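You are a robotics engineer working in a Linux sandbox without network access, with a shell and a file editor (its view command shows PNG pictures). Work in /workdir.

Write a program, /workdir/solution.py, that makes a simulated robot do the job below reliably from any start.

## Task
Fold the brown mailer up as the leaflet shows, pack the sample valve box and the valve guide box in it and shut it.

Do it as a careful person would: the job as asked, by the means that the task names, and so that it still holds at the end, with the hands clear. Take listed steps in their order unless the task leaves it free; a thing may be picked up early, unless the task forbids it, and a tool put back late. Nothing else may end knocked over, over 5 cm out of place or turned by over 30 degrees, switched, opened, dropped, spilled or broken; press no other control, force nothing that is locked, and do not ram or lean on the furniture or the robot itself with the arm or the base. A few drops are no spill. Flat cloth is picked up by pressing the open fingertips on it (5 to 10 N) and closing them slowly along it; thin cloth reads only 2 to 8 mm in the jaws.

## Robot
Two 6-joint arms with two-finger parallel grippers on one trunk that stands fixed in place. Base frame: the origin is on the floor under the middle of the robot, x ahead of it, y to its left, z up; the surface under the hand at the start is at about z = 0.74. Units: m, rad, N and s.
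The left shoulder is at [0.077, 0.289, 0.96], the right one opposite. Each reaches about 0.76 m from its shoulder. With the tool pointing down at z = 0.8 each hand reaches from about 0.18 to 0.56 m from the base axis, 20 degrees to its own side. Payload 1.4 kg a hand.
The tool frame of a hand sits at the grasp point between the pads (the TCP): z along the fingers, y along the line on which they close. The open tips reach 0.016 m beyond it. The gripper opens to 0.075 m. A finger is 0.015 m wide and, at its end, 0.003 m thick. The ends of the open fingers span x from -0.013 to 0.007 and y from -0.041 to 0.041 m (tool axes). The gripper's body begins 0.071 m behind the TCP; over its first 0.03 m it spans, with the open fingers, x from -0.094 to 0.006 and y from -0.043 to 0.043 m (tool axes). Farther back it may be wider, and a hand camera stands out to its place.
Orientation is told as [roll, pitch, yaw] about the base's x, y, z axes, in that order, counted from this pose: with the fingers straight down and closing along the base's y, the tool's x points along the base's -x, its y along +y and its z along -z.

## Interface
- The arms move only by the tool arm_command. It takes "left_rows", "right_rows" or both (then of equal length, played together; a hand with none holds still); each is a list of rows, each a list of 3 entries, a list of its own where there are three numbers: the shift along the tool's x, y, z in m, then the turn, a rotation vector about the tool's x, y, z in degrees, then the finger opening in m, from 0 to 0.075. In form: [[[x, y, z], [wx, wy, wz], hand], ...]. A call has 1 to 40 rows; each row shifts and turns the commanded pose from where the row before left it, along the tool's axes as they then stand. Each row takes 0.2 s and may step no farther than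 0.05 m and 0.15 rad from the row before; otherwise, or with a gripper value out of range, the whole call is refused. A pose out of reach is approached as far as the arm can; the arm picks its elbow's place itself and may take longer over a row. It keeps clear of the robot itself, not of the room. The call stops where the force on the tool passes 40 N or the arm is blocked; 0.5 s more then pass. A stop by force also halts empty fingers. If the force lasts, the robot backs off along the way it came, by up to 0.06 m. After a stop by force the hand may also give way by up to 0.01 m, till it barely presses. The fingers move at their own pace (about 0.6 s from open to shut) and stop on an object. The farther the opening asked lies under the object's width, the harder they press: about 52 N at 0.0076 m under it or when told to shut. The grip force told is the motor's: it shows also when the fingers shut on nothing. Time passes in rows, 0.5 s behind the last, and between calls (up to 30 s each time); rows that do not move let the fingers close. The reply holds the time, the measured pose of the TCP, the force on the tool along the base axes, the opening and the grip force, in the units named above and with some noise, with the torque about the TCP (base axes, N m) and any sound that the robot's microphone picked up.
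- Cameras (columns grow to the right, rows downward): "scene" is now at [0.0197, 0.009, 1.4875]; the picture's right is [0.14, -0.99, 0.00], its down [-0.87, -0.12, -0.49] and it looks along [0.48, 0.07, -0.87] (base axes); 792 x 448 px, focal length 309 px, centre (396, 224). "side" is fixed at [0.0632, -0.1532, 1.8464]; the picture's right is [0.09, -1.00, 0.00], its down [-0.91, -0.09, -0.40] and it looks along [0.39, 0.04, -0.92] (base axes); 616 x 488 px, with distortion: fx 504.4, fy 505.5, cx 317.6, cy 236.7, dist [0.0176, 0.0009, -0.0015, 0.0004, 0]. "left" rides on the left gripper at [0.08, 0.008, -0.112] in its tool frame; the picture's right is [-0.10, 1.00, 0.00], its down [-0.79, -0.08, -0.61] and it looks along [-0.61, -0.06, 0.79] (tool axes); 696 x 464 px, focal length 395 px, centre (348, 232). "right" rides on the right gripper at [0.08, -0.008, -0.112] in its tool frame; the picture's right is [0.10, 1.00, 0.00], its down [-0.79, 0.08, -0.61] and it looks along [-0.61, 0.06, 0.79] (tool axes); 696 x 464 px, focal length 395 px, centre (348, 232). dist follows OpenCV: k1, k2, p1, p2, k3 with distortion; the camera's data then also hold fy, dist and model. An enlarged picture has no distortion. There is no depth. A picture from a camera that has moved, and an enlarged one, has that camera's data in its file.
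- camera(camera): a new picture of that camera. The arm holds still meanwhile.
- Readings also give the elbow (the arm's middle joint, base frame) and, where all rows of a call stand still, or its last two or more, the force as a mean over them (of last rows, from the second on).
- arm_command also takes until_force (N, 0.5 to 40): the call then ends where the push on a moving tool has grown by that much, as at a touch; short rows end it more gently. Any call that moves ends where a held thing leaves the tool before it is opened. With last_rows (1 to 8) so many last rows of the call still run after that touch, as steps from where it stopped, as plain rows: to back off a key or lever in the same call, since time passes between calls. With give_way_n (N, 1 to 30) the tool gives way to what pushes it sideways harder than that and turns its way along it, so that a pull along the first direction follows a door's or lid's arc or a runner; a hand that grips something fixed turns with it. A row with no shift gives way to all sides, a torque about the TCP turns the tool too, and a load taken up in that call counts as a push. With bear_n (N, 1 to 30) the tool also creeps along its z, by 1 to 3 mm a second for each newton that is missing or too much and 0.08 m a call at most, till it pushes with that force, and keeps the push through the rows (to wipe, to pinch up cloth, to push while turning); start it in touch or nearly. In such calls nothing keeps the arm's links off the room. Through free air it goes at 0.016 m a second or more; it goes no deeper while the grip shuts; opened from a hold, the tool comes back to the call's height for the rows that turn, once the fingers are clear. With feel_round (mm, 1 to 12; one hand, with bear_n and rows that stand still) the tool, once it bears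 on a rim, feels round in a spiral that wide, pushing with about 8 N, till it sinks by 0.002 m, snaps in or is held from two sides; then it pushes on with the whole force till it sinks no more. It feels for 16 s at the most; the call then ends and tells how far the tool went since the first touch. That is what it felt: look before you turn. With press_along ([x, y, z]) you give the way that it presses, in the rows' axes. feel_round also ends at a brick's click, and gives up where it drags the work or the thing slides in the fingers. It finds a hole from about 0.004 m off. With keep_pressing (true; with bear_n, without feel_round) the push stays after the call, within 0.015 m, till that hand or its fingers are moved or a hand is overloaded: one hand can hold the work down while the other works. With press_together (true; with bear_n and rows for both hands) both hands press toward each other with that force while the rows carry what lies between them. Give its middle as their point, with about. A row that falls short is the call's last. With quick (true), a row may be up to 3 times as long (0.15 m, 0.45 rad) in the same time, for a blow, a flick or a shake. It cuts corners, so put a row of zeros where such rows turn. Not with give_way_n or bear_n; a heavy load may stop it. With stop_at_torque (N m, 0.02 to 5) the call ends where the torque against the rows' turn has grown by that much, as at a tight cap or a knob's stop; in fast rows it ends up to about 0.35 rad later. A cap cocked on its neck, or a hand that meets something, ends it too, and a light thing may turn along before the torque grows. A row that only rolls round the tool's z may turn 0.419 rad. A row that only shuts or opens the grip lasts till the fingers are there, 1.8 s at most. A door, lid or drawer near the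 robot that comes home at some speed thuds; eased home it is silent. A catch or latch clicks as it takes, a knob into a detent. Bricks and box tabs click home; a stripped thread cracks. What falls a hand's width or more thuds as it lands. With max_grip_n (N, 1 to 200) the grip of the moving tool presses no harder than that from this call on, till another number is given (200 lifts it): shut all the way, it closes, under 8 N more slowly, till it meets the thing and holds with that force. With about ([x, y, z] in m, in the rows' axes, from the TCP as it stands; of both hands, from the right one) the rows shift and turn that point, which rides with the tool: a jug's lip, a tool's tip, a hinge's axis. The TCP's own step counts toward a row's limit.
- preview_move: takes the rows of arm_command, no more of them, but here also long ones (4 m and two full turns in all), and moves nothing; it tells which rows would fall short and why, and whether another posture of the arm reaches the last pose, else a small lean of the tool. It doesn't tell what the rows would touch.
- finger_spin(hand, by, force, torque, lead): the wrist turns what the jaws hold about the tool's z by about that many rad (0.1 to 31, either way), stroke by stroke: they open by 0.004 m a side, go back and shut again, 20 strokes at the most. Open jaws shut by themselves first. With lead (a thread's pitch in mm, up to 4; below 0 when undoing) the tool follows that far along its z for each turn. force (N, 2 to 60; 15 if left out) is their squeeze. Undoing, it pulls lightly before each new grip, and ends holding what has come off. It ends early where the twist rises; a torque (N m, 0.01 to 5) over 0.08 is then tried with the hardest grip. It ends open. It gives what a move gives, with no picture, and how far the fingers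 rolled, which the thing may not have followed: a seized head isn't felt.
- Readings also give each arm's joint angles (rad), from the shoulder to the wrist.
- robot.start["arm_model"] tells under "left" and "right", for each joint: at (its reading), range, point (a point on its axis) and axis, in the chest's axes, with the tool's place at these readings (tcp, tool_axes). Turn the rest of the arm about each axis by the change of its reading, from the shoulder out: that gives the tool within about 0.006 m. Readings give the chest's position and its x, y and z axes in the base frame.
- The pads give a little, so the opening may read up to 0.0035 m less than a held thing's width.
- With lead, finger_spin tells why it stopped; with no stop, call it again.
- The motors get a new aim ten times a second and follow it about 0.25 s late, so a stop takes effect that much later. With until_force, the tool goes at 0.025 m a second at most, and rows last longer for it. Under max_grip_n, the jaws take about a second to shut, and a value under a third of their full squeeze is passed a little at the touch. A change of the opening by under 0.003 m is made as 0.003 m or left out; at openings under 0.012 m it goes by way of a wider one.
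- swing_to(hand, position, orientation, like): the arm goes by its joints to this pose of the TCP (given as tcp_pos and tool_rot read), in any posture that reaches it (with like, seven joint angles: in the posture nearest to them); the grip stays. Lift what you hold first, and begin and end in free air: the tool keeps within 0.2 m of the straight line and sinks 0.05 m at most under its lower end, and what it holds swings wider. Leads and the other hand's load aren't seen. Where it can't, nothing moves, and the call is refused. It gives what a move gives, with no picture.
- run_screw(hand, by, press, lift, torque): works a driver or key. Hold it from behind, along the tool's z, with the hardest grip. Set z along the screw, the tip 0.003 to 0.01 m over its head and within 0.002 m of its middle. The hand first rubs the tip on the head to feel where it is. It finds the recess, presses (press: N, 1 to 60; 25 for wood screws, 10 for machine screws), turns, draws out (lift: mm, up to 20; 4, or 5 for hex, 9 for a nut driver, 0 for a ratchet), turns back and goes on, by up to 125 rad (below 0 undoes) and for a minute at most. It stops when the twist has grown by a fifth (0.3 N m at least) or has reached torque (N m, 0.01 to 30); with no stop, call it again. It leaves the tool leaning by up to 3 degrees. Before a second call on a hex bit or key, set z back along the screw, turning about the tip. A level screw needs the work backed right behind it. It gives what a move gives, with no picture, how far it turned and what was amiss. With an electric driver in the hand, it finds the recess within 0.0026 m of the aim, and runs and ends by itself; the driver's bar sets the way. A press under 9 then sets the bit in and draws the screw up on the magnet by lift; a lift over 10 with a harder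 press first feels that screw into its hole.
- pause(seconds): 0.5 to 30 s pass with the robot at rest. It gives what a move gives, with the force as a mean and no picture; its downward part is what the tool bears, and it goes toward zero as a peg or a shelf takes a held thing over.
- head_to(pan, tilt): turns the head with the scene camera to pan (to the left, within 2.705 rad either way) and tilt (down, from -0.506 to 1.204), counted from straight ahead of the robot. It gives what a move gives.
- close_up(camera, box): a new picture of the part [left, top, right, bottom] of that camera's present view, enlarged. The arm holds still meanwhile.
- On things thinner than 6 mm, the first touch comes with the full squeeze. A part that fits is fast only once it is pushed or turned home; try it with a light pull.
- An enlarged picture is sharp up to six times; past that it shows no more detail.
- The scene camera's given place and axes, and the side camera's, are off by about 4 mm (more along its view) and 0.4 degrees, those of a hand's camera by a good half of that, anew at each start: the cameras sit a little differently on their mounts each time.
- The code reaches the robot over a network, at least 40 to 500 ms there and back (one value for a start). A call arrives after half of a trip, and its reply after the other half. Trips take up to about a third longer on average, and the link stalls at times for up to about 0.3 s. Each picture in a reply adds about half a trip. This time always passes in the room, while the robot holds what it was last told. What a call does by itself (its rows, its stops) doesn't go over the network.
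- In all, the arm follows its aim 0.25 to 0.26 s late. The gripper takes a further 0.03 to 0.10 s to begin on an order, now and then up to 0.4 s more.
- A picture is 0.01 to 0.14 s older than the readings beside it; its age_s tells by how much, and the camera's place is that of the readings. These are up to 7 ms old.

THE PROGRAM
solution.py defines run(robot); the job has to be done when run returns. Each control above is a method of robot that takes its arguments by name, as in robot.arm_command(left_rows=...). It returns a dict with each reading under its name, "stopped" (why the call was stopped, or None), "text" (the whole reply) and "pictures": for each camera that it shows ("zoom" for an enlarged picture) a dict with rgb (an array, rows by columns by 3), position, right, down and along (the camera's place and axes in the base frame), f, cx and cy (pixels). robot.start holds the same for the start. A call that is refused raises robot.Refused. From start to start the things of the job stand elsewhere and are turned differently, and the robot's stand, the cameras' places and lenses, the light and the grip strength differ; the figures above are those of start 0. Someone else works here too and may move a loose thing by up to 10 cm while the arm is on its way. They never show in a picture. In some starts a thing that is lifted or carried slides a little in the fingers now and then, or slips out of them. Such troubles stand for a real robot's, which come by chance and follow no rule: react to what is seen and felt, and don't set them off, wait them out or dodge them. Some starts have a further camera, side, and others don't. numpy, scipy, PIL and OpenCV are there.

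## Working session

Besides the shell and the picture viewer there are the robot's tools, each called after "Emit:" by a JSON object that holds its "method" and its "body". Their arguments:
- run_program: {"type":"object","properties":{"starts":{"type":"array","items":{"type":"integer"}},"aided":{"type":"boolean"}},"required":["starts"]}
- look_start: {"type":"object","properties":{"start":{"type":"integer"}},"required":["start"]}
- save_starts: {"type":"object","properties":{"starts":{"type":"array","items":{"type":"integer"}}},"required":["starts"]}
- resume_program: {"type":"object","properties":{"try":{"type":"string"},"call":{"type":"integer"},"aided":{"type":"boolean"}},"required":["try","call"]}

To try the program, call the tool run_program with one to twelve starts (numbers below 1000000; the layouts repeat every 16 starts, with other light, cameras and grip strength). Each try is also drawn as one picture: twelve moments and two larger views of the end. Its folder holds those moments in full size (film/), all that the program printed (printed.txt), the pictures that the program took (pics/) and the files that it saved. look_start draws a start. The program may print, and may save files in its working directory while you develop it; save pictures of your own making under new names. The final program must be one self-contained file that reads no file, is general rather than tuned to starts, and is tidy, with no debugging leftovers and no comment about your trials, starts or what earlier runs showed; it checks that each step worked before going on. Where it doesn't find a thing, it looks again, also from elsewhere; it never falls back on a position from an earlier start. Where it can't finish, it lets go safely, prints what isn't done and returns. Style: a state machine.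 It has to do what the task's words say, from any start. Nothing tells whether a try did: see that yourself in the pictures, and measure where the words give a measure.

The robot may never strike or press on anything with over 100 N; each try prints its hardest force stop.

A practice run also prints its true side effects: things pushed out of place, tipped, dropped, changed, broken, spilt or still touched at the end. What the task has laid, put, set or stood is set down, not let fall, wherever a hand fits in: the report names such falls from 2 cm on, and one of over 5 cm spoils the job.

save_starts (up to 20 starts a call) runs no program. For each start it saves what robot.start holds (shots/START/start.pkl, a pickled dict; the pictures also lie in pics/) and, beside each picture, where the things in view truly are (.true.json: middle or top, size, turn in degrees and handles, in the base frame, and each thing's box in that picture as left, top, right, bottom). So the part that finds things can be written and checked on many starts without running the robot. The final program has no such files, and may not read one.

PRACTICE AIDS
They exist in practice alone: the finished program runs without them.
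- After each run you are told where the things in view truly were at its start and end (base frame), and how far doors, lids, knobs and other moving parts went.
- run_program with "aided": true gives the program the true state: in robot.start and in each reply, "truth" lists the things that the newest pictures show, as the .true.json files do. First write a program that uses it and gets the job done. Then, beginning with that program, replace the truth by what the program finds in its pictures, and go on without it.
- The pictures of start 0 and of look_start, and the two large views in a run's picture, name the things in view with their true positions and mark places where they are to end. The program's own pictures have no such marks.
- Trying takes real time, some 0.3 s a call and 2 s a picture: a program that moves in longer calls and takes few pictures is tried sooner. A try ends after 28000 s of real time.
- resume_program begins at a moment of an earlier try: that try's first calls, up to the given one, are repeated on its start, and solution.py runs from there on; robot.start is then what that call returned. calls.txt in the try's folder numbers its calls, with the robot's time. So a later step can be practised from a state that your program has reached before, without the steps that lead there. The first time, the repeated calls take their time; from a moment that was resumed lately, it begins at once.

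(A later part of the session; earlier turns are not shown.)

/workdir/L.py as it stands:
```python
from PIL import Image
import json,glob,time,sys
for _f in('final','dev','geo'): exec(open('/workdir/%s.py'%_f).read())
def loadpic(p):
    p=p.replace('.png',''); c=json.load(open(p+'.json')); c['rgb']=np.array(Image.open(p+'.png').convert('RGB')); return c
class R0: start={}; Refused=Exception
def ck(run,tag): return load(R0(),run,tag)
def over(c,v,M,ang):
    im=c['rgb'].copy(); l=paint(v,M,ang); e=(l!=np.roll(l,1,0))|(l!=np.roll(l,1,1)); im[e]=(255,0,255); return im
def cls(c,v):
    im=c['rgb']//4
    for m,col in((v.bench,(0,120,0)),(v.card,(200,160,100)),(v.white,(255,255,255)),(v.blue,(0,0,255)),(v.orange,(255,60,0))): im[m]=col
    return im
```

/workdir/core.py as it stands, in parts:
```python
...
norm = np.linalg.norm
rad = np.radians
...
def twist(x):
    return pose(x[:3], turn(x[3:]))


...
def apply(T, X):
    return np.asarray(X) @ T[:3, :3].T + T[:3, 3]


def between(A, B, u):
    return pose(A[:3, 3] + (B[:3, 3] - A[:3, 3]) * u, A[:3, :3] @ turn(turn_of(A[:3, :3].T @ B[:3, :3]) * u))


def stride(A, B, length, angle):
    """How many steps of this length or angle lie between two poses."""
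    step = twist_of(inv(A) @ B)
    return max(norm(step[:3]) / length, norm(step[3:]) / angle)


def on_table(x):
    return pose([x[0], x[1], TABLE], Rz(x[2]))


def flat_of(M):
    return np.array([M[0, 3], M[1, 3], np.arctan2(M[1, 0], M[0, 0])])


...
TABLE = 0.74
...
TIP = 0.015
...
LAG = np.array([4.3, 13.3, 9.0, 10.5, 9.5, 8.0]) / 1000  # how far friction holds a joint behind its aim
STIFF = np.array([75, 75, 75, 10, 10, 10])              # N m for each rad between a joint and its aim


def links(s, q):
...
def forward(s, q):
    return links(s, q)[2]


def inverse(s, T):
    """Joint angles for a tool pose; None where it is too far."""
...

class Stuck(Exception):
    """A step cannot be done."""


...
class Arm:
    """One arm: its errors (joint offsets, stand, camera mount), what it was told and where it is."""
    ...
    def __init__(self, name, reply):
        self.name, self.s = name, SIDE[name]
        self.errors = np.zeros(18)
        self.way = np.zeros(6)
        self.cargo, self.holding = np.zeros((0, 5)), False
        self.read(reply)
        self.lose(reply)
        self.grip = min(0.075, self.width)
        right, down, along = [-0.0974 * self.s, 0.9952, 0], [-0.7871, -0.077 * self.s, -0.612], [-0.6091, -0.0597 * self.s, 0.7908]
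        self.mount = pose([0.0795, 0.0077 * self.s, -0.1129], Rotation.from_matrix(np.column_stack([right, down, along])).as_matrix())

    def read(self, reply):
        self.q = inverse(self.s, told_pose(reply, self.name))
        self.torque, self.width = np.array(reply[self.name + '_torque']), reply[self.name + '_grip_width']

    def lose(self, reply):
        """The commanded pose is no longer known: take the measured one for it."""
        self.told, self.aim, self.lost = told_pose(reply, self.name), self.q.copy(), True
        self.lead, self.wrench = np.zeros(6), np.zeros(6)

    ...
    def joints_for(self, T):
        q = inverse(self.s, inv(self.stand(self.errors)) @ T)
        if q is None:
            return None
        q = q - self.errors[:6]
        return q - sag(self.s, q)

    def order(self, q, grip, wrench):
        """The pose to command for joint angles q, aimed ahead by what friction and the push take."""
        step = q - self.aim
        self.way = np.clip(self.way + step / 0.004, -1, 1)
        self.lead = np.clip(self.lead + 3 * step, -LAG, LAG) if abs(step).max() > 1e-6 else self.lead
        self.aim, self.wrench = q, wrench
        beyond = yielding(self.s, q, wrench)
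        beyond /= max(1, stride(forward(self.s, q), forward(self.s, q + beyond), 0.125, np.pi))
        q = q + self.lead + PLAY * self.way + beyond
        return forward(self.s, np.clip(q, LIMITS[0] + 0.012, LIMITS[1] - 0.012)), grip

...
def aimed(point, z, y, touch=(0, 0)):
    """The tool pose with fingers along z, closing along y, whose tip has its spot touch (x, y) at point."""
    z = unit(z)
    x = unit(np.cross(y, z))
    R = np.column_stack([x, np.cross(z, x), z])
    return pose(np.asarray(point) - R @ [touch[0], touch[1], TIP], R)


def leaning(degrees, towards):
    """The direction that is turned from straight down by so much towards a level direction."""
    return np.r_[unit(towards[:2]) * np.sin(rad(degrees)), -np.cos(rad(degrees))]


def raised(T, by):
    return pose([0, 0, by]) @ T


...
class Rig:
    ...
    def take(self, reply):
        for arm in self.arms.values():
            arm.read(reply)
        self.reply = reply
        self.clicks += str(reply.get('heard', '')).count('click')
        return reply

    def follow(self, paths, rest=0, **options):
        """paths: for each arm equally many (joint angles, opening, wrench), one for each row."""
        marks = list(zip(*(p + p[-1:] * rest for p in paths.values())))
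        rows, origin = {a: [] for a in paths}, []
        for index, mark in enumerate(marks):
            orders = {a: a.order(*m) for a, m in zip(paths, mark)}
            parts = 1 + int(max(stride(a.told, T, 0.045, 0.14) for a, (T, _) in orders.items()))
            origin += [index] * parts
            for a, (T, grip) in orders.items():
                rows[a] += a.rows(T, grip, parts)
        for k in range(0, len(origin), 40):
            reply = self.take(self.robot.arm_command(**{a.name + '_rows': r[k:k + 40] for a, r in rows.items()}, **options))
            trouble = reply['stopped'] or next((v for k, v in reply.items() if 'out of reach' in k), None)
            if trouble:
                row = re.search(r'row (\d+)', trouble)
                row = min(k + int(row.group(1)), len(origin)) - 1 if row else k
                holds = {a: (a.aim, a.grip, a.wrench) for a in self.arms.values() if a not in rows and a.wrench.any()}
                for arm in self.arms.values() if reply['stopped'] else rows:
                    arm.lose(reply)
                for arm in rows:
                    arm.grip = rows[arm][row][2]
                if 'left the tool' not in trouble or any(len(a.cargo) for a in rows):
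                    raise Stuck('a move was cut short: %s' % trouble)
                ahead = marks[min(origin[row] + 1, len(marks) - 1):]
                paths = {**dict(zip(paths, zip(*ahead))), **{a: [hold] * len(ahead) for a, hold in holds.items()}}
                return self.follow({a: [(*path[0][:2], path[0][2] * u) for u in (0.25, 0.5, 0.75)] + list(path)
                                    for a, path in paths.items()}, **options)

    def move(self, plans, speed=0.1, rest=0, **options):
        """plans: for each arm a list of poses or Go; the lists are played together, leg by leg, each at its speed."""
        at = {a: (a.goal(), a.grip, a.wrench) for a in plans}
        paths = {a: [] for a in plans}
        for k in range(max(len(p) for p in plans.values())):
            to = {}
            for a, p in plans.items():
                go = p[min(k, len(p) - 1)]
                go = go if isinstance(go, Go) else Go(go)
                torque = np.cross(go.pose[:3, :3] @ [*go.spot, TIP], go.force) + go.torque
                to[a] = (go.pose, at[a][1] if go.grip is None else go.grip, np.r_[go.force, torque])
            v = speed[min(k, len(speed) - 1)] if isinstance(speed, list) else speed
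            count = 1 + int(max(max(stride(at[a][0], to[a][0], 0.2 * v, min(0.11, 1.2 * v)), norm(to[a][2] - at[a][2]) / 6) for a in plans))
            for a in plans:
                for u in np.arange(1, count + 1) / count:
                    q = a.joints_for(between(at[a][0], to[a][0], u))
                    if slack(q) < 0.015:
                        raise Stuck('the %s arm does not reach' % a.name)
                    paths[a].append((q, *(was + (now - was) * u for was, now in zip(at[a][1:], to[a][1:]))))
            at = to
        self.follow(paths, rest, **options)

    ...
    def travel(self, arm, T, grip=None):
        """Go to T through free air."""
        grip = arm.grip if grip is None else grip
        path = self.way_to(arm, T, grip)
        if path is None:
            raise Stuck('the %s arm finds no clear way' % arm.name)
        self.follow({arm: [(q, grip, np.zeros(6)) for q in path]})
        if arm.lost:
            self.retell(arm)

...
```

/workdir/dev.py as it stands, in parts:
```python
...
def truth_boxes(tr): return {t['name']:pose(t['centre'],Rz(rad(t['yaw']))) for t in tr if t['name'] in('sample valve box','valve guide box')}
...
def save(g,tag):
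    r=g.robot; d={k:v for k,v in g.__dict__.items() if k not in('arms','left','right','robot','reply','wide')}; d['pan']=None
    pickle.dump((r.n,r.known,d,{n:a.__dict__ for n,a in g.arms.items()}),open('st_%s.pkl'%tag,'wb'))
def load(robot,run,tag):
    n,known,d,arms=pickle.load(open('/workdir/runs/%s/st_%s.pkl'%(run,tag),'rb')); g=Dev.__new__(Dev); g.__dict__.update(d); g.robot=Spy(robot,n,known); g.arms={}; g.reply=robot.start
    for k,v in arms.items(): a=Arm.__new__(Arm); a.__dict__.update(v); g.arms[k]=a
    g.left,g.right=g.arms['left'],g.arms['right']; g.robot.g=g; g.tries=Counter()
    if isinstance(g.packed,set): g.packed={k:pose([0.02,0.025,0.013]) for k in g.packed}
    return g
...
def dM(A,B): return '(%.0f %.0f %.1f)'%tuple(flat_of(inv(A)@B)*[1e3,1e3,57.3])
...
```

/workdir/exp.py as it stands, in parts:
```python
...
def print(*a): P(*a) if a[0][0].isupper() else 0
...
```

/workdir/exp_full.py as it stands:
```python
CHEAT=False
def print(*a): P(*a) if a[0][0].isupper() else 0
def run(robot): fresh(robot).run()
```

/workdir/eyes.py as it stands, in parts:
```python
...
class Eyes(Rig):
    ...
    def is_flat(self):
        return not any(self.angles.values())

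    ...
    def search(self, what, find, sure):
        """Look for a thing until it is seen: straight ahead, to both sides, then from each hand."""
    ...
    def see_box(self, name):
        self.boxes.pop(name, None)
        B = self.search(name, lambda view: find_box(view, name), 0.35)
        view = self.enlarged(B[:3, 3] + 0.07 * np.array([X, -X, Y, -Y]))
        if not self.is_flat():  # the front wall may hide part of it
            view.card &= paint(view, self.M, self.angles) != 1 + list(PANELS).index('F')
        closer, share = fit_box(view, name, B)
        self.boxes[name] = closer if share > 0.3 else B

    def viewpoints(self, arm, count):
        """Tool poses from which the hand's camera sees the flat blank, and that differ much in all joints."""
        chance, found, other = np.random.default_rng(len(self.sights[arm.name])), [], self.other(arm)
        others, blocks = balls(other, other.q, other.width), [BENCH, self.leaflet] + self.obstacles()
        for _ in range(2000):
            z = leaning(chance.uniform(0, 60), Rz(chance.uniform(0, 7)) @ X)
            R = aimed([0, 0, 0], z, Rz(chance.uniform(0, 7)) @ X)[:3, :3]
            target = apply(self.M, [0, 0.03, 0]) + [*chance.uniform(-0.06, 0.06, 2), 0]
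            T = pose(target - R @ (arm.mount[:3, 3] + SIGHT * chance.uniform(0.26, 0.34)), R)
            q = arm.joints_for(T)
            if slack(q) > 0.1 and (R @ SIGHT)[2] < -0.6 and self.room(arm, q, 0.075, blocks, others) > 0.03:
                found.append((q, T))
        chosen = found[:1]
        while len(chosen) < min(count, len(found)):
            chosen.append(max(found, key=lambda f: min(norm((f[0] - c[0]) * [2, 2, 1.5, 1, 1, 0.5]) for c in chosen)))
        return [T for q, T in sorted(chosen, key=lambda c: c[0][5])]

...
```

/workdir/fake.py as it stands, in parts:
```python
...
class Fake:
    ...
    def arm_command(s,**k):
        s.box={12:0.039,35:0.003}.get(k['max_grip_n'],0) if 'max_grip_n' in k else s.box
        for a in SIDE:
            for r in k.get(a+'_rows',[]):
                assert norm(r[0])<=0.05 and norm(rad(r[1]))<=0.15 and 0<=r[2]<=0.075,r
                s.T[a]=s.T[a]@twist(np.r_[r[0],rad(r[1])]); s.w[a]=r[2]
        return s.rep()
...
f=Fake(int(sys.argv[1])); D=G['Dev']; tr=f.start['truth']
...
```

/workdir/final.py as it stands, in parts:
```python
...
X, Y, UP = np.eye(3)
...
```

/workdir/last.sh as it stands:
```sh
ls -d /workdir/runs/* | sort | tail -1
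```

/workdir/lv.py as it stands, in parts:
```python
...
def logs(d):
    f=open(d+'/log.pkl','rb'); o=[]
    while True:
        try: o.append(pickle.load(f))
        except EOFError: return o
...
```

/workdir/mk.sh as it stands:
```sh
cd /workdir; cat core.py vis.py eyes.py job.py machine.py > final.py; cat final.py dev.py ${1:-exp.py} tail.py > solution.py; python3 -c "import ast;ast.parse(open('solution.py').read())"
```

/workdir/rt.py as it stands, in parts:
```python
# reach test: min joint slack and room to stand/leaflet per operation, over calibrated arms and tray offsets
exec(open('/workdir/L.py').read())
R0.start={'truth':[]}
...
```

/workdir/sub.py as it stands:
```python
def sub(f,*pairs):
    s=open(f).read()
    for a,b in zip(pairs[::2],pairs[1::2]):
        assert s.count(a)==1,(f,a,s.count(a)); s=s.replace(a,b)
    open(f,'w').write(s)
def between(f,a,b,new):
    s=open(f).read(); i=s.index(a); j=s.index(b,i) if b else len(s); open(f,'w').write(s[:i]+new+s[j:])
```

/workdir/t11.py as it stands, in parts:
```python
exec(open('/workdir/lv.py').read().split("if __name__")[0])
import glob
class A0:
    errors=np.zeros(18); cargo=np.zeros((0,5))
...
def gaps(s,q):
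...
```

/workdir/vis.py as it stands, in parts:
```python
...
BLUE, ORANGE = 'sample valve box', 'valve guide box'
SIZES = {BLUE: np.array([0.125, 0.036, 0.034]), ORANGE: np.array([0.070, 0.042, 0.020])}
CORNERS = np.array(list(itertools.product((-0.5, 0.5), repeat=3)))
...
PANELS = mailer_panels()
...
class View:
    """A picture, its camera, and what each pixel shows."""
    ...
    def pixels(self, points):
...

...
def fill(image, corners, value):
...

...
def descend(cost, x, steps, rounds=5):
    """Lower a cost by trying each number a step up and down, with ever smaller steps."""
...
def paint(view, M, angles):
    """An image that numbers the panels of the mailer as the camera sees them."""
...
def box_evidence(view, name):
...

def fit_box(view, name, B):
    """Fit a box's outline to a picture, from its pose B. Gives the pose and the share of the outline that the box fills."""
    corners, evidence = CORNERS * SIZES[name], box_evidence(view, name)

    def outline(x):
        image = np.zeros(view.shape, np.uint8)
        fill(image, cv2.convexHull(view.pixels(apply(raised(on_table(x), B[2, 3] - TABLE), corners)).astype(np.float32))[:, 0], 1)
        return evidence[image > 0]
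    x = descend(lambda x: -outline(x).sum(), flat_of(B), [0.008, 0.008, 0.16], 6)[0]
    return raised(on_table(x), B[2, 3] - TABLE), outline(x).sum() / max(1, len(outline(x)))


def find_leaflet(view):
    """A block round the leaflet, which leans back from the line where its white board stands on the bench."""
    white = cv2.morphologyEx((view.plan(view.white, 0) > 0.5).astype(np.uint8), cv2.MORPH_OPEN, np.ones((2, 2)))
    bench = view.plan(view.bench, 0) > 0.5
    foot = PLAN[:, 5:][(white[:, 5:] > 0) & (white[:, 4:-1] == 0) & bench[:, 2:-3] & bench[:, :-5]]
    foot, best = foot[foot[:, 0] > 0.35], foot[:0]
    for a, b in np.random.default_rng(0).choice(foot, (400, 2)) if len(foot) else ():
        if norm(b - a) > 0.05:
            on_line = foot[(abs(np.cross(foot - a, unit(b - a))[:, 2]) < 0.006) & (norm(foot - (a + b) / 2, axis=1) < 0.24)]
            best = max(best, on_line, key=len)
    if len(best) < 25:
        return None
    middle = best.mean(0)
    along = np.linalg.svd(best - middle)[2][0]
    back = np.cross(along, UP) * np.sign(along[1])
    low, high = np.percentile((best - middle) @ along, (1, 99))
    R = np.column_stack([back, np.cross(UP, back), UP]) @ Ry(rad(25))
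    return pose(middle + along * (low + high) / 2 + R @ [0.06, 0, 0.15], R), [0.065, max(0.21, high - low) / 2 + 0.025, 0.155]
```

```bash
cd /workdir; cat > t12.py <<'F'
exec(open('/workdir/t11.py').read().split("for d in sorted")[0])
import copy
g=ck('062_start205',360)
for arm in (g.left,):
  side=-arm.s
  T,outward=g.M @ aimed([side * 0.089, 0.024, 0.012], leaning(46, Y), -X, (0.006, 0)), g.M[:3, 0] * side
  for push in (22,30):
    for fw in (0,0.1,0.15,0.2,0.3):
        a=copy.deepcopy(arm); F=3*outward+fw*push*g.M[:3,1]-push*UP
        q=a.joints_for(T); a.aim=q
        U,_=a.order(q,0.01,np.r_[F,np.cross(T[:3,:3]@[0,0,TIP],F)]); gp,c=gaps(1,inverse(1,U))
        print(push,fw,round(gp[:-1].min(),3),np.round(c[13],3),np.round(U[:3,3]-forward(1,q)[:3,3],3))
F
python3 t12.py; for s in 203 204 206; do python3 lv.py 062_$s 330 400 lT,lI,rT,rI lr | grep latch | cut -c1-170; done; grep -c click runs/062_start20*/out.txt; grep click runs/062_start20*/out.txt | cut -c1-100
```

```text
22 0 0.025 [0.159 0.154 0.773] [-0.083  0.073 -0.066]
22 0.1 0.026 [0.161 0.155 0.771] [-0.081  0.075 -0.066]
22 0.15 0.027 [0.162 0.155 0.771] [-0.079  0.076 -0.066]
22 0.2 0.027 [0.163 0.155 0.77 ] [-0.078  0.078 -0.066]
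22 0.3 0.03 [0.171 0.152 0.768] [-0.068  0.076 -0.063]
30 0 0.025 [0.157 0.153 0.773] [-0.086  0.072 -0.067]
30 0.1 0.026 [0.159 0.154 0.772] [-0.083  0.074 -0.067]
30 0.15 0.026 [0.16  0.154 0.771] [-0.082  0.075 -0.068]
30 0.2 0.027 [0.162 0.155 0.77 ] [-0.08   0.076 -0.068]
30 0.3 0.028 [0.165 0.156 0.768] [-0.076  0.079 -0.068]
356 latch L(-32,-58,48) e-2,-1,2 F0,0,0 w2.8/33 R(85,21,27) e-4,-7,-1 F1,0,0 w16.7/0 lT=0 lI=-0 rT=76 rI=103 M -3,1,1 ^1
357 latch L(-39,-60,42) e-8,-3,-4 F-4,-2,22 w2.8/33 R(86,26,27) e-3,-3,-1 F0,-1,0 w16.7/0 lT=0 lI=-0 rT=76 rI=103 M -7,1,1 
358 latch L(-39,-60,42) e-8,-3,-4 F-5,-1,21 w2.8/33 R(86,25,15) e-3,-3,-1 F1,-4,8 w16.7/0 lT=0 lI=-0 rT=81 rI=99 M -7,1,1 
359 latch L(-39,-60,42) e-8,-3,-4 F-4,-1,20 w2.8/33 R(86,24,14) e-3,-4,-2 F-3,-1,9 w13.3/3 lT=0 lI=-0 rT=82 rI=99 M -7,1,1 
360 latch L(-38,-60,42) e-8,-2,-3 F-4,-3,23 w2.8/33 R(86,18,8) e-2,-10,-8 F-2,0,24 w12.7/0 lT=0 lI=-0 rT=89 rI=90 M -7,1,1 
361 latch L(-38,-60,42) e-8,-2,-3 F-5,-2,23 w2.8/33 R(90,28,19) e1,0,-2 F-2,1,-1 w29.8/0 lT=0 lI=-0 rT=89 rI=90 M -7,1,1 
362 latch L(-38,-60,42) e-8,-2,-3 F-4,-2,22 w2.8/33 R(91,45,82) e2,-3,-5 F0,0,-3 w29.8/0 lT=0 lI=-0 rT=89 rI=90 M -7,1,1 
389 latch L(-88,24,29) e1,-4,1 F0,0,1 w17.4/0 R(36,-60,41) e5,-3,-5 F2,0,17 w2.8/32 lT=75 lI=105 rT=89 rI=91 M -2,1,-1 
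390 latch L(-90,23,16) e-1,-5,-1 F-1,-3,9 w17.4/0 R(36,-60,41) e5,-3,-5 F1,1,16 w2.8/32 lT=81 lI=98 rT=89 rI=91 M -2,1,-1 
391 latch L(-91,22,15) e-2,-5,-1 F1,-1,12 w13.9/3 R(36,-60,41) e5,-2,-5 F1,0,15 w2.8/32 lT=82 lI=98 rT=89 rI=91 M -2,1,-1 
392 latch L(-93,15,5) e-3,-13,-10 F0,1,26 w13.6/2 R(36,-60,41) e5,-2,-5 F2,1,17 w2.8/32 lT=90 lI=90 rT=89 rI=91 M -2,1,0 
393 latch L(-90,23,15) e-1,-5,-5 F1,0,-2 w29.8/0 R(36,-60,41) e5,-2,-5 F3,-1,17 w2.8/33 lT=89 lI=90 rT=89 rI=91 M -2,1,0 
394 latch L(-90,43,80) e-1,-5,-6 F-1,-1,-2 w29.8/0 R(36,-60,41) e5,-2,-5 F1,0,17 w2.8/32 lT=89 lI=90 rT=89 rI=91 M -2,1,0 
358 latch L(-31,-60,43) e-1,-3,-3 F0,0,16 w2.7/36 R(88,23,24) e-1,-5,-4 F-1,-1,1 w16.2/0 lT=0 lI=-0 rT=72 rI=100 M 0,2,0 
359 latch L(-31,-60,43) e-1,-3,-3 F2,0,15 w2.7/36 R(88,23,16) e-1,-5,0 F0,-2,10 w16.3/1 lT=0 lI=-0 rT=73 rI=100 M 0,2,0 
360 latch L(-31,-60,43) e-1,-3,-3 F1,0,15 w2.7/36 R(89,22,15) e0,-5,-1 F-1,-3,16 w14.2/15 lT=0 lI=-0 rT=70 rI=103 M 0,2,0 
361 latch L(-32,-60,43) e-1,-3,-3 F2,0,16 w2.7/36 R(91,23,15) e2,-5,-1 F0,-2,18 w10.9/14 lT=0 lI=-0 rT=69 rI=109 M 0,2,0 
362 latch L(-32,-60,43) e-1,-3,-3 F1,0,14 w2.7/36 R(93,16,8) e4,-12,-8 F0,0,25 w10.6/13 lT=0 lI=-0 rT=69 rI=109 M 0,2,0 
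363 latch L(-32,-60,43) e-1,-3,-3 F1,-1,16 w2.7/36 R(94,16,8) e5,-12,-8 F-3,-2,22 w8.5/59 lT=0 lI=-0 rT=73 rI=108 M 0,3,0 
364 latch L(-32,-60,43) e-1,-3,-3 F2,0,16 w2.7/36 R(94,15,7) e5,-12,-9 F-2,-1,26 w12.3/0 lT=0 lI=-0 rT=91 rI=89 M 0,3,0 
365 latch L(-32,-60,43) e-1,-3,-3 F2,0,16 w2.7/36 R(91,14,6) e3,-14,-10 F-1,1,25 w12.5/0 lT=0 lI=-0 rT=91 rI=89 M 0,3,0 
366 latch L(-32,-60,43) e-2,-3,-3 F0,1,17 w2.7/36 R(93,24,16) e4,-4,-4 F1,0,-2 w30.4/0 lT=0 lI=-0 rT=90 rI=89 M 0,3,0 
367 latch L(-32,-60,43) e-2,-3,-3 F1,0,17 w2.7/36 R(91,45,82) e2,-3,-4 F-1,-2,-2 w30.4/0 lT=0 lI=-0 rT=90 rI=89 M 0,3,0 
394 latch L(-89,25,26) e0,-3,-2 F0,0,1 w17.1/0 R(34,-60,43) e4,-2,-2 F1,-1,19 w2.7/33 lT=78 lI=102 rT=90 rI=89 M 4,4,0 
395 latch L(-88,23,15) e1,-5,-1 F0,-1,9 w17.1/0 R(34,-60,43) e4,-2,-2 F0,-1,17 w2.7/33 lT=82 lI=97 rT=90 rI=89 M 4,4,0 
396 latch L(-89,22,14) e0,-6,-2 F2,-2,10 w13.8/3 R(34,-60,43) e4,-2,-2 F1,0,18 w2.7/33 lT=83 lI=97 rT=90 rI=89 M 4,4,0 
397 latch L(-88,14,6) e1,-13,-10 F0,0,24 w13.3/0 R(34,-60,43) e4,-2,-2 F0,-1,17 w2.7/33 lT=90 lI=91 rT=90 rI=89 M 4,4,0 
398 latch L(-89,24,16) e1,-4,-4 F0,1,-1 w30.2/0 R(34,-59,43) e4,-2,-2 F2,-1,18 w2.7/33 lT=89 lI=90 rT=90 rI=89 M 4,4,0 
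399 latch L(-92,43,80) e-3,-5,-6 F1,-1,-3 w30.2/0 R(34,-59,43) e4,-2,-2 F2,-1,18 w2.7/34 lT=89 lI=90 rT=90 rI=89 M 4,4,0 
336 latch L(-36,-60,39) e-6,-3,-6 F3,2,14 w2.6/33 R(87,24,24) e-2,-4,-4 F0,0,0 w16.3/0 lT=0 lI=0 rT=71 rI=103 M 1,3,0 
337 latch L(-36,-60,39) e-6,-3,-6 F3,2,13 w2.6/32 R(87,24,16) e-2,-4,0 F-1,-2,8 w16.3/0 lT=0 lI=0 rT=72 rI=102 M 1,3,0 
338 latch L(-36,-61,39) e-6,-3,-6 F3,2,13 w2.6/32 R(88,24,15) e-1,-4,-1 F-2,-2,13 w14.4/12 lT=0 lI=0 rT=70 rI=104 M 1,3,0 
339 latch L(-36,-60,39) e-6,-3,-6 F4,2,12 w2.6/33 R(90,24,16) e1,-4,0 F-1,-2,12 w10.6/10 lT=0 lI=0 rT=69 rI=109 M 1,3,0 
340 latch L(-36,-61,39) e-6,-3,-7 F3,3,13 w2.6/33 R(92,18,10) e3,-9,-6 F0,-2,24 w10.2/10 lT=0 lI=0 rT=69 rI=110 M 1,3,0 
341 latch L(-36,-61,39) e-6,-3,-7 F4,2,13 w2.9/33 R(93,19,10) e4,-9,-6 F-3,-2,21 w8.6/54 lT=0 lI=0 rT=73 rI=107 M 1,3,0 
342 latch L(-36,-61,39) e-5,-3,-6 F4,2,13 w2.9/32 R(93,17,8) e4,-10,-8 F-4,0,24 w13.1/0 lT=0 lI=0 rT=91 rI=88 M 1,3,0 
343 latch L(-36,-60,39) e-6,-3,-6 F3,2,12 w2.6/33 R(92,16,6) e3,-12,-10 F-1,0,25 w13.4/0 lT=0 lI=0 rT=91 rI=88 M 1,3,0 
344 latch L(-36,-60,39) e-6,-3,-6 F2,3,13 w2.6/33 R(92,26,16) e3,-2,-4 F-1,0,-1 w30.4/0 lT=0 lI=0 rT=91 rI=88 M 1,3,0 
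345 latch L(-36,-60,39) e-6,-3,-6 F2,2,14 w2.6/33 R(92,46,82) e2,-2,-4 F0,-1,-2 w30.4/0 lT=0 lI=0 rT=91 rI=88 M 0,3,0 
376 latch L(-84,25,26) e4,-3,-2 F2,0,1 w17.0/0 R(36,-61,41) e5,-3,-4 F0,1,18 w2.6/33 lT=74 lI=99 rT=91 rI=88 M 5,4,-1 
377 latch L(-83,25,16) e5,-3,0 F0,-2,8 w17.3/1 R(36,-61,41) e5,-3,-4 F0,1,18 w2.6/33 lT=74 lI=98 rT=91 rI=88 M 5,4,-1 
378 latch L(-85,25,15) e4,-3,-1 F1,-3,15 w15.0/18 R(36,-61,41) e5,-3,-4 F0,1,17 w2.6/33 lT=72 lI=101 rT=91 rI=88 M 5,4,-1 
379 latch L(-85,27,18) e3,-1,1 F0,0,0 w9.6/1 R(32,-56,46) e2,1,0 F0,0,0 w2.6/33 lT=81 lI=99 rT=91 rI=88 M 5,6,-1 
380 latch L(-88,25,15) e1,-3,-2 F3,-2,9 w8.6/54 R(35,-60,41) e5,-2,-4 F0,1,17 w2.6/33 lT=81 lI=99 rT=91 rI=88 M 4,5,-1 
381 latch L(-90,17,6) e-1,-11,-9 F1,2,22 w13.4/1 R(35,-60,41) e5,-2,-4 F0,1,17 w2.6/33 lT=91 lI=89 rT=91 rI=88 M 4,5,-1 
382 latch L(-91,27,15) e-1,-1,-5 F0,1,-2 w29.8/0 R(35,-60,41) e5,-2,-4 F1,0,21 w2.6/34 lT=90 lI=89 rT=91 rI=88 M 4,5,-1 
383 latch L(-92,43,77) e-3,-5,-9 F0,0,-2 w29.8/0 R(35,-60,41) e5,-2,-4 F1,0,18 w2.6/33 lT=90 lI=89 rT=91 rI=88 M 4,5,-1 
runs/062_start203/out.txt:2
runs/062_start204/out.txt:2
runs/062_start205/out.txt:2
runs/062_start206/out.txt:2
runs/062_start203/out.txt:  ~ 358 latch heard click, click
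runs/062_start203/out.txt:  ~ 390 latch heard click, click
runs/062_start204/out.txt:  ~ 364 latch heard click, click
runs/062_start204/out.txt:  ~ 395 latch heard click, click
runs/062_start205/out.txt:  ~ 351 latch heard click, click
runs/062_start205/out.txt:  ~ 388 latch heard click, click
runs/062_start206/out.txt:  ~ 342 latch heard click, click
runs/062_start206/out.txt:  ~ 379 latch heard click, click
```

View /workdir/runs/062_start204/pics/501_zoom.png

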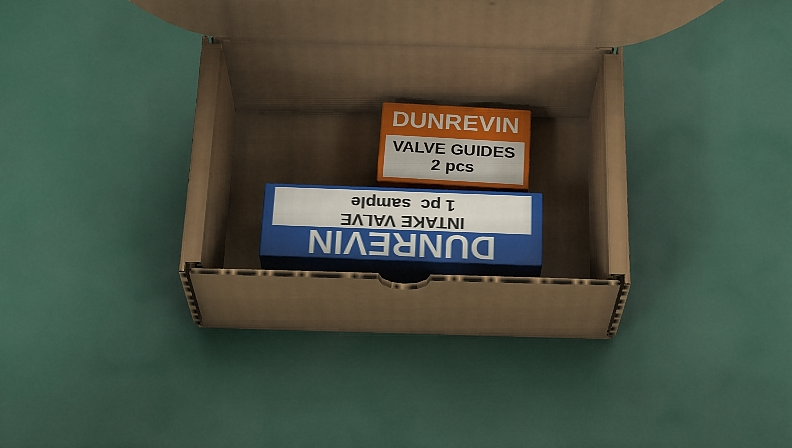

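```bash
cd /workdir; cat > t12.py <<'F'
exec(open('/workdir/t11.py').read().split("for d in sorted")[0])
from collections import defaultdict
W=defaultdict(list)
for d in sorted(glob.glob('runs/06[2]_*')+glob.glob('runs/059_*')):
    for e in logs(d):
        for name,s in (('left',1),('right',-1)):
            a,b=e['raw'][name][:2]
            if a is None: continue
            ga,gb=gaps(s,a)[0][:-1],gaps(s,b)[0][:-1]
            if ga.min()<0.032: W[(e['tag'].split('<')[-1][:12],name[0],int(ga.argmin()))].append((round(ga.min(),3),round(gb.min(),3)))
for k,v in W.items(): print(k,len(v),min(v),max(v,key=lambda x:x[1]-x[0]))
F
python3 t12.py | sed 's/np.float64//g'; sed -n '/^class View/,/^def /p' vis.py; grep -n "def fill" -A6 vis.py
```

```text
('slide_blank', 'l', 16) 5 ((-0.003), (0.002)) ((0.01), (0.019))
('learn_arm', 'l', 6) 8 ((0.025), (0.024)) ((0.03), (0.032))
('fold_ear', 'r', 13) 9 ((0.006), (0.009)) ((0.026), (0.032))
('fold_ear', 'r', 16) 8 ((0.026), (0.028)) ((0.027), (0.032))
('fold_ear', 'l', 13) 8 ((0.003), (0.005)) ((0.019), (0.024))
('raise_side', 'r', 13) 24 ((0.012), (0.013)) ((0.014), (0.019))
('roll_side', 'r', 13) 8 ((0.022), (0.022)) ((0.026), (0.029))
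('raise_side', 'l', 13) 26 ((0.004), (0.003)) ((0.03), (0.034))
('shut', 'l', 9) 1 ((0.022), (0.027)) ((0.022), (0.027))
('shut', 'l', 11) 1 ((0.029), (0.032)) ((0.029), (0.032))
('park', 'l', 13) 4 ((0.011), (0.011)) ((0.011), (0.012))
('crease', 'l', 13) 66 ((0.009), (0.024)) ((0.013), (0.033))
('roll_side', 'l', 13) 8 ((0.013), (0.014)) ((0.031), (0.036))
('learn_arm', 'l', 13) 2 ((0.022), (0.022)) ((0.022), (0.023))
('slide_blank', 'l', 13) 11 ((0.025), (0.028)) ((0.028), (0.048))
('learn_arm', 'l', 9) 2 ((0.029), (0.028)) ((0.029), (0.028))
('latch', 'l', 16) 4 ((0.02), (0.042)) ((0.028), (0.052))
('slide_blank', 'l', 9) 2 ((0.029), (0.028)) ((0.029), (0.029))
('slide_blank', 'l', 11) 5 ((0.01), (0.016)) ((0.01), (0.016))
('slide_blank', 'r', 13) 4 ((-0.015), (0.009)) ((-0.015), (0.009))
('travel', 'r', 13) 2 ((0.008), (0.005)) ((0.013), (0.012))
('learn_arm', 'l', 11) 2 ((0.028), (0.032)) ((0.028), (0.033))
('learn_arm', 'r', 8) 2 ((0.031), (0.032)) ((0.031), (0.032))
('fold_ear', 'l', 16) 4 ((0.021), (0.022)) ((0.021), (0.022))
('withdraw', 'l', 13) 3 ((0.025), (-0.003)) ((0.025), (0.004))
class View:
    """A picture, its camera, and what each pixel shows."""

    def __init__(self, picture, mounting=np.eye(4)):
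        axes = Rotation.from_matrix(np.column_stack([picture[k] for k in ('right', 'down', 'along')])).as_matrix()
        self.place = pose(picture['position'], axes) @ mounting
        self.f, self.centre = picture['f'], np.array([picture['cx'], picture['cy']]) - 0.5
        self.red, g, b = cv2.split(cv2.GaussianBlur(picture['rgb'].astype(np.float32), (0, 0), 0.8) + 2)
        self.shape, self.light = g.shape, np.log(self.red + g)
        # Hues count from the bench's green, which takes out the camera's colour cast.
        u, v = np.log(self.red / g), np.log(b / g)
        green = (u < -0.2) & (u > -0.6) & (v < 0) & (v > -0.4) & (g > 40)
        u, v = (u - np.median(u[green]), v - np.median(v[green])) if green.sum() > 500 else (u + 0.37, v + 0.19)
        lit = g > 16
        self.bench = lit & (u < 0.24) & (u > -0.25) & (abs(v) < 0.17)
        self.card = lit & (u > 0.33) & (u < 0.85) & (v < 0.02) & (v > -0.6)
        self.blue = lit & (u < 0.25) & (v > 0.42)
        self.orange = lit & (u > 0.74) & (v < -0.2)
        self.white = (abs(u - 0.37) < 0.15) & (v > 0.04) & (v < 0.35) & (g > 1.1 * np.median(g[self.bench] if self.bench.any() else g))

    def project(self, points):
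        """Pixels of points in the camera's axes."""
        return self.centre + self.f * points[..., :2] / np.maximum(points[..., 2:], 1e-3)

    def pixels(self, points):
        return self.project(apply(inv(self.place), points))

    def point(self, pixel, height):
        """What a pixel shows at some height over the bench."""
        ray = self.place[:3, :3] @ [*(pixel - self.centre) / self.f, 1]
        return self.place[:3, 3] + ray * (TABLE + height - self.place[2, 3]) / ray[2]

    def plan(self, image, height):
        """An image laid out on the cells of the bench's plan."""
        return sample(image, self.pixels(PLAN + UP * height))


CELL = 0.005
PLAN = np.stack(np.broadcast_arrays(*np.meshgrid(np.arange(0, 1, CELL), np.arange(-0.8, 0.8, CELL)), TABLE), -1)


def sample(image, pixels):
135:def fill(image, corners, value):
136-    cv2.fillPoly(image, [np.round(np.clip(corners, -2000, 3000) * 16).astype(np.int32)], value, shift=4)
137-
138-
139-def match(evidence, shape, rim, step):
140-    """Where on the plan a shape with so many cells of free rim fits best, turned by steps of degrees, and how well (up to 1)."""
141-    template = 2.0 * shape - cv2.dilate(shape, np.ones((2 * rim + 1,) * 2))
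```

```bash
cd /workdir; cat > e.py <<'F'
exec(open('sub.py').read())
between('core.py',"    def follow(self, paths, rest=0","    def move(self, plans",'''    def follow(self, paths, rest=0, **options):
        """paths: for each arm equally many (joint angles, opening, wrench), one for each row."""
        marks = list(zip(*(p + p[-1:] * rest for p in paths.values())))
        rows, origin, before = {a: [] for a in paths}, [], {a: a.told for a in paths}
        for index, mark in enumerate(marks):
            orders = {a: a.order(*m) for a, m in zip(paths, mark)}
            parts = 1 + int(max(stride(a.told, T, 0.045, 0.14) for a, (T, _) in orders.items()))
            origin += [index] * parts
            for a, (T, grip) in orders.items():
                rows[a] += a.rows(T, grip, parts)
        for k in range(0, len(origin), 40):
            reply = self.take(self.robot.arm_command(**{a.name + '_rows': r[k:k + 40] for a, r in rows.items()}, **options))
            trouble = reply['stopped'] or next((v for k, v in reply.items() if 'out of reach' in k), None)
            if not trouble:
                continue
            row = min(k + int(number_after('row', trouble, 1)), len(origin)) - 1
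            holds = {a: (a.aim, a.grip, a.wrench) for a in self.arms.values() if a not in rows and a.wrench.any()}
            for arm in self.arms.values() if reply['stopped'] else rows:
                arm.lose(reply)
            for arm in rows:
                arm.grip = rows[arm][row][2]
                if not reply['stopped']:
                    arm.told = played(before[arm], rows[arm][:row + 1], number_after('short by', trouble, 0))
            # Where only the aim beyond a touch is out of bounds, the push goes on with less of it.
            overaimed = not reply['stopped'] and any(mark[2].any() for mark in marks[origin[row]]) and min(a.beyond for a in rows) > 0.06
            if not overaimed and ('left the tool' not in trouble or any(len(a.cargo) for a in rows)):
                raise Stuck('a move was cut short: %s' % trouble)
            for arm in rows if overaimed else ():
                arm.beyond *= 0.85
            ahead = marks[min(origin[row] + 1, len(marks) - 1):]
            paths = {**dict(zip(paths, zip(*ahead))), **{a: [hold] * len(ahead) for a, hold in holds.items()}}
            return self.follow({a: [(*path[0][:2], path[0][2] * u) for u in (0.25, 0.5, 0.75)] + list(path)
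                                for a, path in paths.items()}, **options)

''')
sub('core.py','''class Stuck(Exception):''','''def number_after(words, text, default):
    found = re.search(words + r' (\\d+(\\.\\d+)?)', text)
    return float(found.group(1)) if found else default


def played(T, rows, short):
    """Where rows lead from T, if the last one falls short by so many metres."""
    for shift, degrees, _ in rows:
        last, T = T, T @ twist(np.r_[shift, rad(degrees)])
    return between(T, last, min(1, short / (norm(shift) + 1e-6)))


class Stuck(Exception):''',
"self.cargo, self.holding = np.zeros((0, 5)), False","self.cargo, self.holding, self.beyond = np.zeros((0, 5)), False, BEYOND",
"stride(forward(self.s, q), forward(self.s, q + beyond), 0.125, np.pi)","stride(forward(self.s, q), forward(self.s, q + beyond), self.beyond, np.pi)",
"# N m for each rad between a joint and its aim\n","# N m for each rad between a joint and its aim\nBEYOND = 0.125                                          # how far beyond what it pushes the tool may be aimed\n",
"""        self.follow({arm: [(q, grip, np.zeros(6)) for q in path]})
""","""        self.follow({arm: [(q, grip, np.zeros(6)) for q in path]})
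        arm.beyond = BEYOND
""")
sub('eyes.py',"""        closer, share = fit_box(view, name, B)
""","""        for other, place in self.packed.items():  # both boxes have white labels
            view.white &= ~silhouette(view, other, self.M @ place)
        closer, share = fit_box(view, name, B)
""")
between('vis.py',"def fit_box(view, name, B):","def find_leaflet",'''def silhouette(view, name, B):
    image = np.zeros(view.shape, np.uint8)
    fill(image, cv2.convexHull(view.pixels(apply(B, CORNERS * SIZES[name])).astype(np.float32))[:, 0], 1)
    return image > 0


def fit_box(view, name, B):
    """Fit a box's outline to a picture, from its pose B. Gives the pose and the share of the outline that the box fills."""
    evidence = box_evidence(view, name)

    def inside(x):
        return evidence[silhouette(view, name, raised(on_table(x), B[2, 3] - TABLE))]
    x = descend(lambda x: -inside(x).sum(), flat_of(B), [0.008, 0.008, 0.16], 6)[0]
    return raised(on_table(x), B[2, 3] - TABLE), inside(x).sum() / max(1, len(inside(x)))


''')
sub('dev.py',"a=Arm.__new__(Arm); a.__dict__.update(v)","a=Arm.__new__(Arm); a.beyond=BEYOND; a.__dict__.update(v)")
F
python3 e.py; sh mk.sh exp_full.py; timeout 200 python3 fake.py 0 2>&1 | tail -3
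python3 - <<'F'
exec(open('/workdir/L.py').read())
for s in (203,204,205,206):
    fs=sorted(int(x.split('_')[-1][:-4]) for x in glob.glob('runs/062_start%d/st_*.pkl'%s))
    for n in fs:
        g=ck('062_start%d'%s,n)
        if len(g.packed)==2: break
    B=g.M@g.packed[BLUE]; T=truth_boxes(list(g.robot.known.values()))[BLUE]
    z=[f for f in sorted(glob.glob('runs/062_start%d/pics/*zoom.png'%s)) if loadpic(f)['f']>1600 and int(f.split('/')[-1][:3])>450]
    v=View(loadpic(z[-1]),g.mounting); v.card&=paint(v,g.M,g.angles)!=1+list(PANELS).index('F')
    a=fit_box(v,BLUE,B); v.white&=~silhouette(v,ORANGE,g.M@g.packed[ORANGE]); b=fit_box(v,BLUE,B)
    print(s,z[-1][-12:],dM(g.shift@T,a[0]),dM(g.shift@T,b[0]),b[1])
F
```

```text
301 shut the lid:  (372 8 -91) t0
The mailer is folded, packed and shut.

203 502_zoom.png (-0 6 6.4) (-0 6 6.4) 0.5239836009566109
204 501_zoom.png (1 -10 -170.8) (0 -8 -173.1) 0.5236298785924961
205 506_zoom.png (1 -9 -170.0) (0 -7 -173.4) 0.5159839983007045
206 491_zoom.png (2 -9 -169.7) (2 -8 -172.0) 0.45325737116643855
```

```bash
cd /workdir; python3 - <<'F'
exec(open('/workdir/L.py').read())
g=ck('062_start204',[n for n in sorted(int(x.split('_')[-1][:-4]) for x in glob.glob('runs/062_start204/st_*.pkl')) if n>430][0])
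B=g.M@g.packed[BLUE]; T=g.shift@truth_boxes(list(g.robot.known.values()))[BLUE]
c=loadpic('runs/062_start204/pics/501_zoom.png'); v=View(c,g.mounting)
im=cls(c,v)
for P_,col in((B,(255,0,255)),(T,(255,255,0))):
    l=silhouette(v,BLUE,P_); im[(l!=np.roll(l,1,0))|(l!=np.roll(l,1,1))]=col
Image.fromarray(im).save('/tmp/a.png'); print(B[:3,3],T[:3,3])
F
```

```text
[0.363 0.004 0.757] [0.353 0.003 0.76 ]
```

View /tmp/a.png

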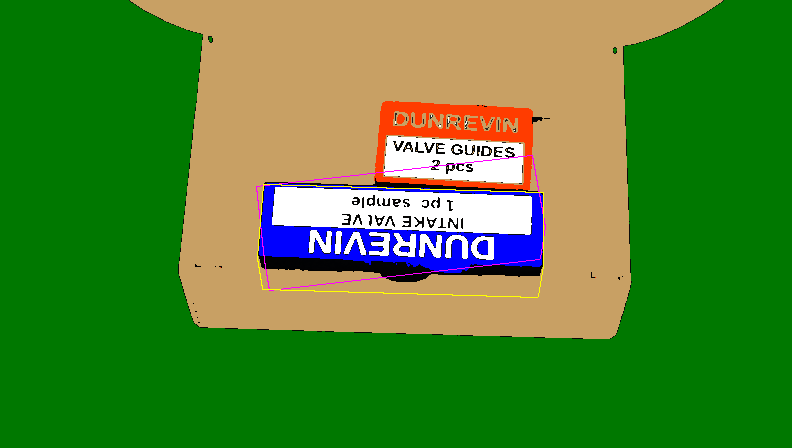

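```bash
cd /workdir; cat > e.py <<'F'
exec(open('sub.py').read())
sub('eyes.py',"""        for other, place in self.packed.items():  # both boxes have white labels
            view.white &= ~silhouette(view, other, self.M @ place)
""","""        for other, place in self.packed.items():  # the other box is background, white label and all
            taken = silhouette(view, other, self.M @ place) & ~view.blue
            view.white, view.bench = view.white & ~taken, view.bench | taken
""")
F
python3 e.py; sh mk.sh exp_full.py
python3 - <<'F'
exec(open('/workdir/L.py').read())
for s in (203,204,205,206):
    fs=sorted(int(x.split('_')[-1][:-4]) for x in glob.glob('runs/062_start%d/st_*.pkl'%s))
    for n in fs:
        g=ck('062_start%d'%s,n)
        if len(g.packed)==2: break
    B=g.M@g.packed[BLUE]; T=truth_boxes(list(g.robot.known.values()))[BLUE]
    z=[f for f in sorted(glob.glob('runs/062_start%d/pics/*zoom.png'%s)) if loadpic(f)['f']>1600 and int(f.split('/')[-1][:3])>450]
    v=View(loadpic(z[-1]),g.mounting); v.card&=paint(v,g.M,g.angles)!=1+list(PANELS).index('F')
    t=silhouette(v,ORANGE,g.M@g.packed[ORANGE])&~v.blue; v.white&=~t; v.bench|=t; b=fit_box(v,BLUE,B)
    print(s,z[-1][-12:],dM(g.shift@T,b[0]),b[1])
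F
```

```text
203 502_zoom.png (-0 1 0.1) 0.44650942758667295
204 501_zoom.png (-1 -2 179.5) 0.4023943902856166
205 506_zoom.png (-1 -1 179.5) 0.4210285311729482
206 491_zoom.png (1 6 171.4) 0.3543054890844163
```

```bash
cd /workdir; python3 - <<'F'
exec(open('/workdir/L.py').read())
s=206
for n in sorted(int(x.split('_')[-1][:-4]) for x in glob.glob('runs/062_start%d/st_*.pkl'%s)):
    g=ck('062_start%d'%s,n)
    if len(g.packed)==2: break
B=g.M@g.packed[BLUE]; T=g.shift@truth_boxes(list(g.robot.known.values()))[BLUE]
c=loadpic('runs/062_start206/pics/491_zoom.png'); v=View(c,g.mounting); v.card&=paint(v,g.M,g.angles)!=1+list(PANELS).index('F')
t=silhouette(v,ORANGE,g.M@g.packed[ORANGE])&~v.blue; v.white&=~t; v.bench|=t; b=fit_box(v,BLUE,B); b2=fit_box(v,BLUE,T); print(b[1],b2[1],dM(T,b2[0]))
im=cls(c,v)
for P_,col in((b[0],(255,0,255)),(T,(255,255,0))):
    l=silhouette(v,BLUE,P_); im[(l!=np.roll(l,1,0))|(l!=np.roll(l,1,1))]=col
Image.fromarray(im).save('/tmp/a.png')
F
```

```text
0.3543054890844163 0.316473672711383 (0 0 -0.6)
```

View /tmp/a.png

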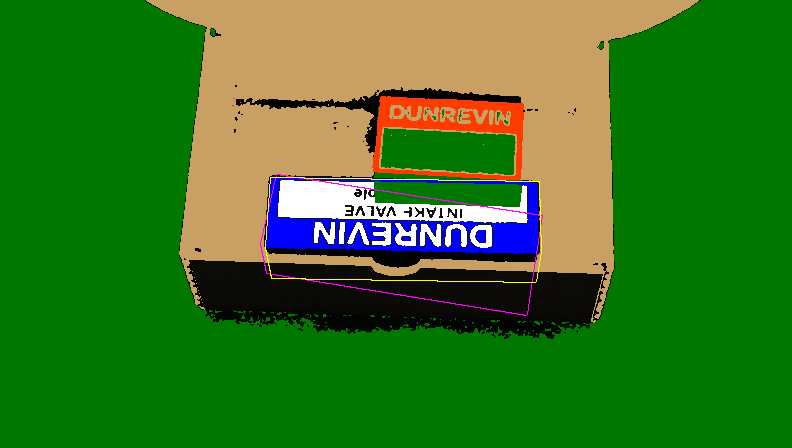

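```bash
cd /workdir; cat > e.py <<'F'
exec(open('sub.py').read())
between('eyes.py',"        if not self.is_flat():  # the front wall may","    def viewpoints",'''        if not self.is_flat():
            self.tell_apart(view)
        closer, share = fit_box(view, name, B)
        self.boxes[name] = closer if share > 0.3 else B

    def tell_apart(self, view):
        """The front wall may hide part of a box, so its card counts for nothing; a packed box is background, white label and all."""
        front = paint(view, self.M, self.angles) == 1 + list(PANELS).index('F')
        view.card &= cv2.dilate(front.astype(np.uint8), np.ones((25, 25))) == 0
        for name, place in self.packed.items():
            taken = silhouette(view, name, self.M @ place) & ~hull(view, np.argwhere(view.blue)[:, ::-1])
            view.white, view.bench = view.white & ~taken, view.bench | taken

''')
between('vis.py',"def silhouette(view, name, B):","def fit_box",'''def hull(view, pixels):
    image = np.zeros(view.shape, np.uint8)
    if len(pixels):
        fill(image, cv2.convexHull(pixels.astype(np.float32))[:, 0], 1)
    return image > 0


def silhouette(view, name, B):
    return hull(view, view.pixels(apply(B, CORNERS * SIZES[name])))


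''')
F
python3 e.py; sh mk.sh exp_full.py
python3 - <<'F'
exec(open('/workdir/L.py').read())
for s in (203,204,205,206):
    fs=sorted(int(x.split('_')[-1][:-4]) for x in glob.glob('runs/062_start%d/st_*.pkl'%s))
    for n in fs:
        g=ck('062_start%d'%s,n)
        if len(g.packed)==2: break
    B=g.M@g.packed.pop(BLUE); T=truth_boxes(list(g.robot.known.values()))[BLUE]
    z=[f for f in sorted(glob.glob('runs/062_start%d/pics/*zoom.png'%s)) if loadpic(f)['f']>1600 and int(f.split('/')[-1][:3])>450]
    v=View(loadpic(z[-1]),g.mounting); g.tell_apart(v); b=fit_box(v,BLUE,B)
    print(s,z[-1][-12:],dM(g.shift@T,b[0]),b[1])
F
timeout 200 python3 fake.py 0 2>&1 | tail -3
```

```text
203 502_zoom.png (-0 1 0.3) 0.6298471986417657
204 501_zoom.png (-0 -2 179.8) 0.6766655278442091
205 506_zoom.png (-0 -1 179.8) 0.6323894858422876
206 491_zoom.png (0 -2 180.0) 0.6376661742983751
301 shut the lid:  (372 8 -91) t0
The mailer is folded, packed and shut.
```

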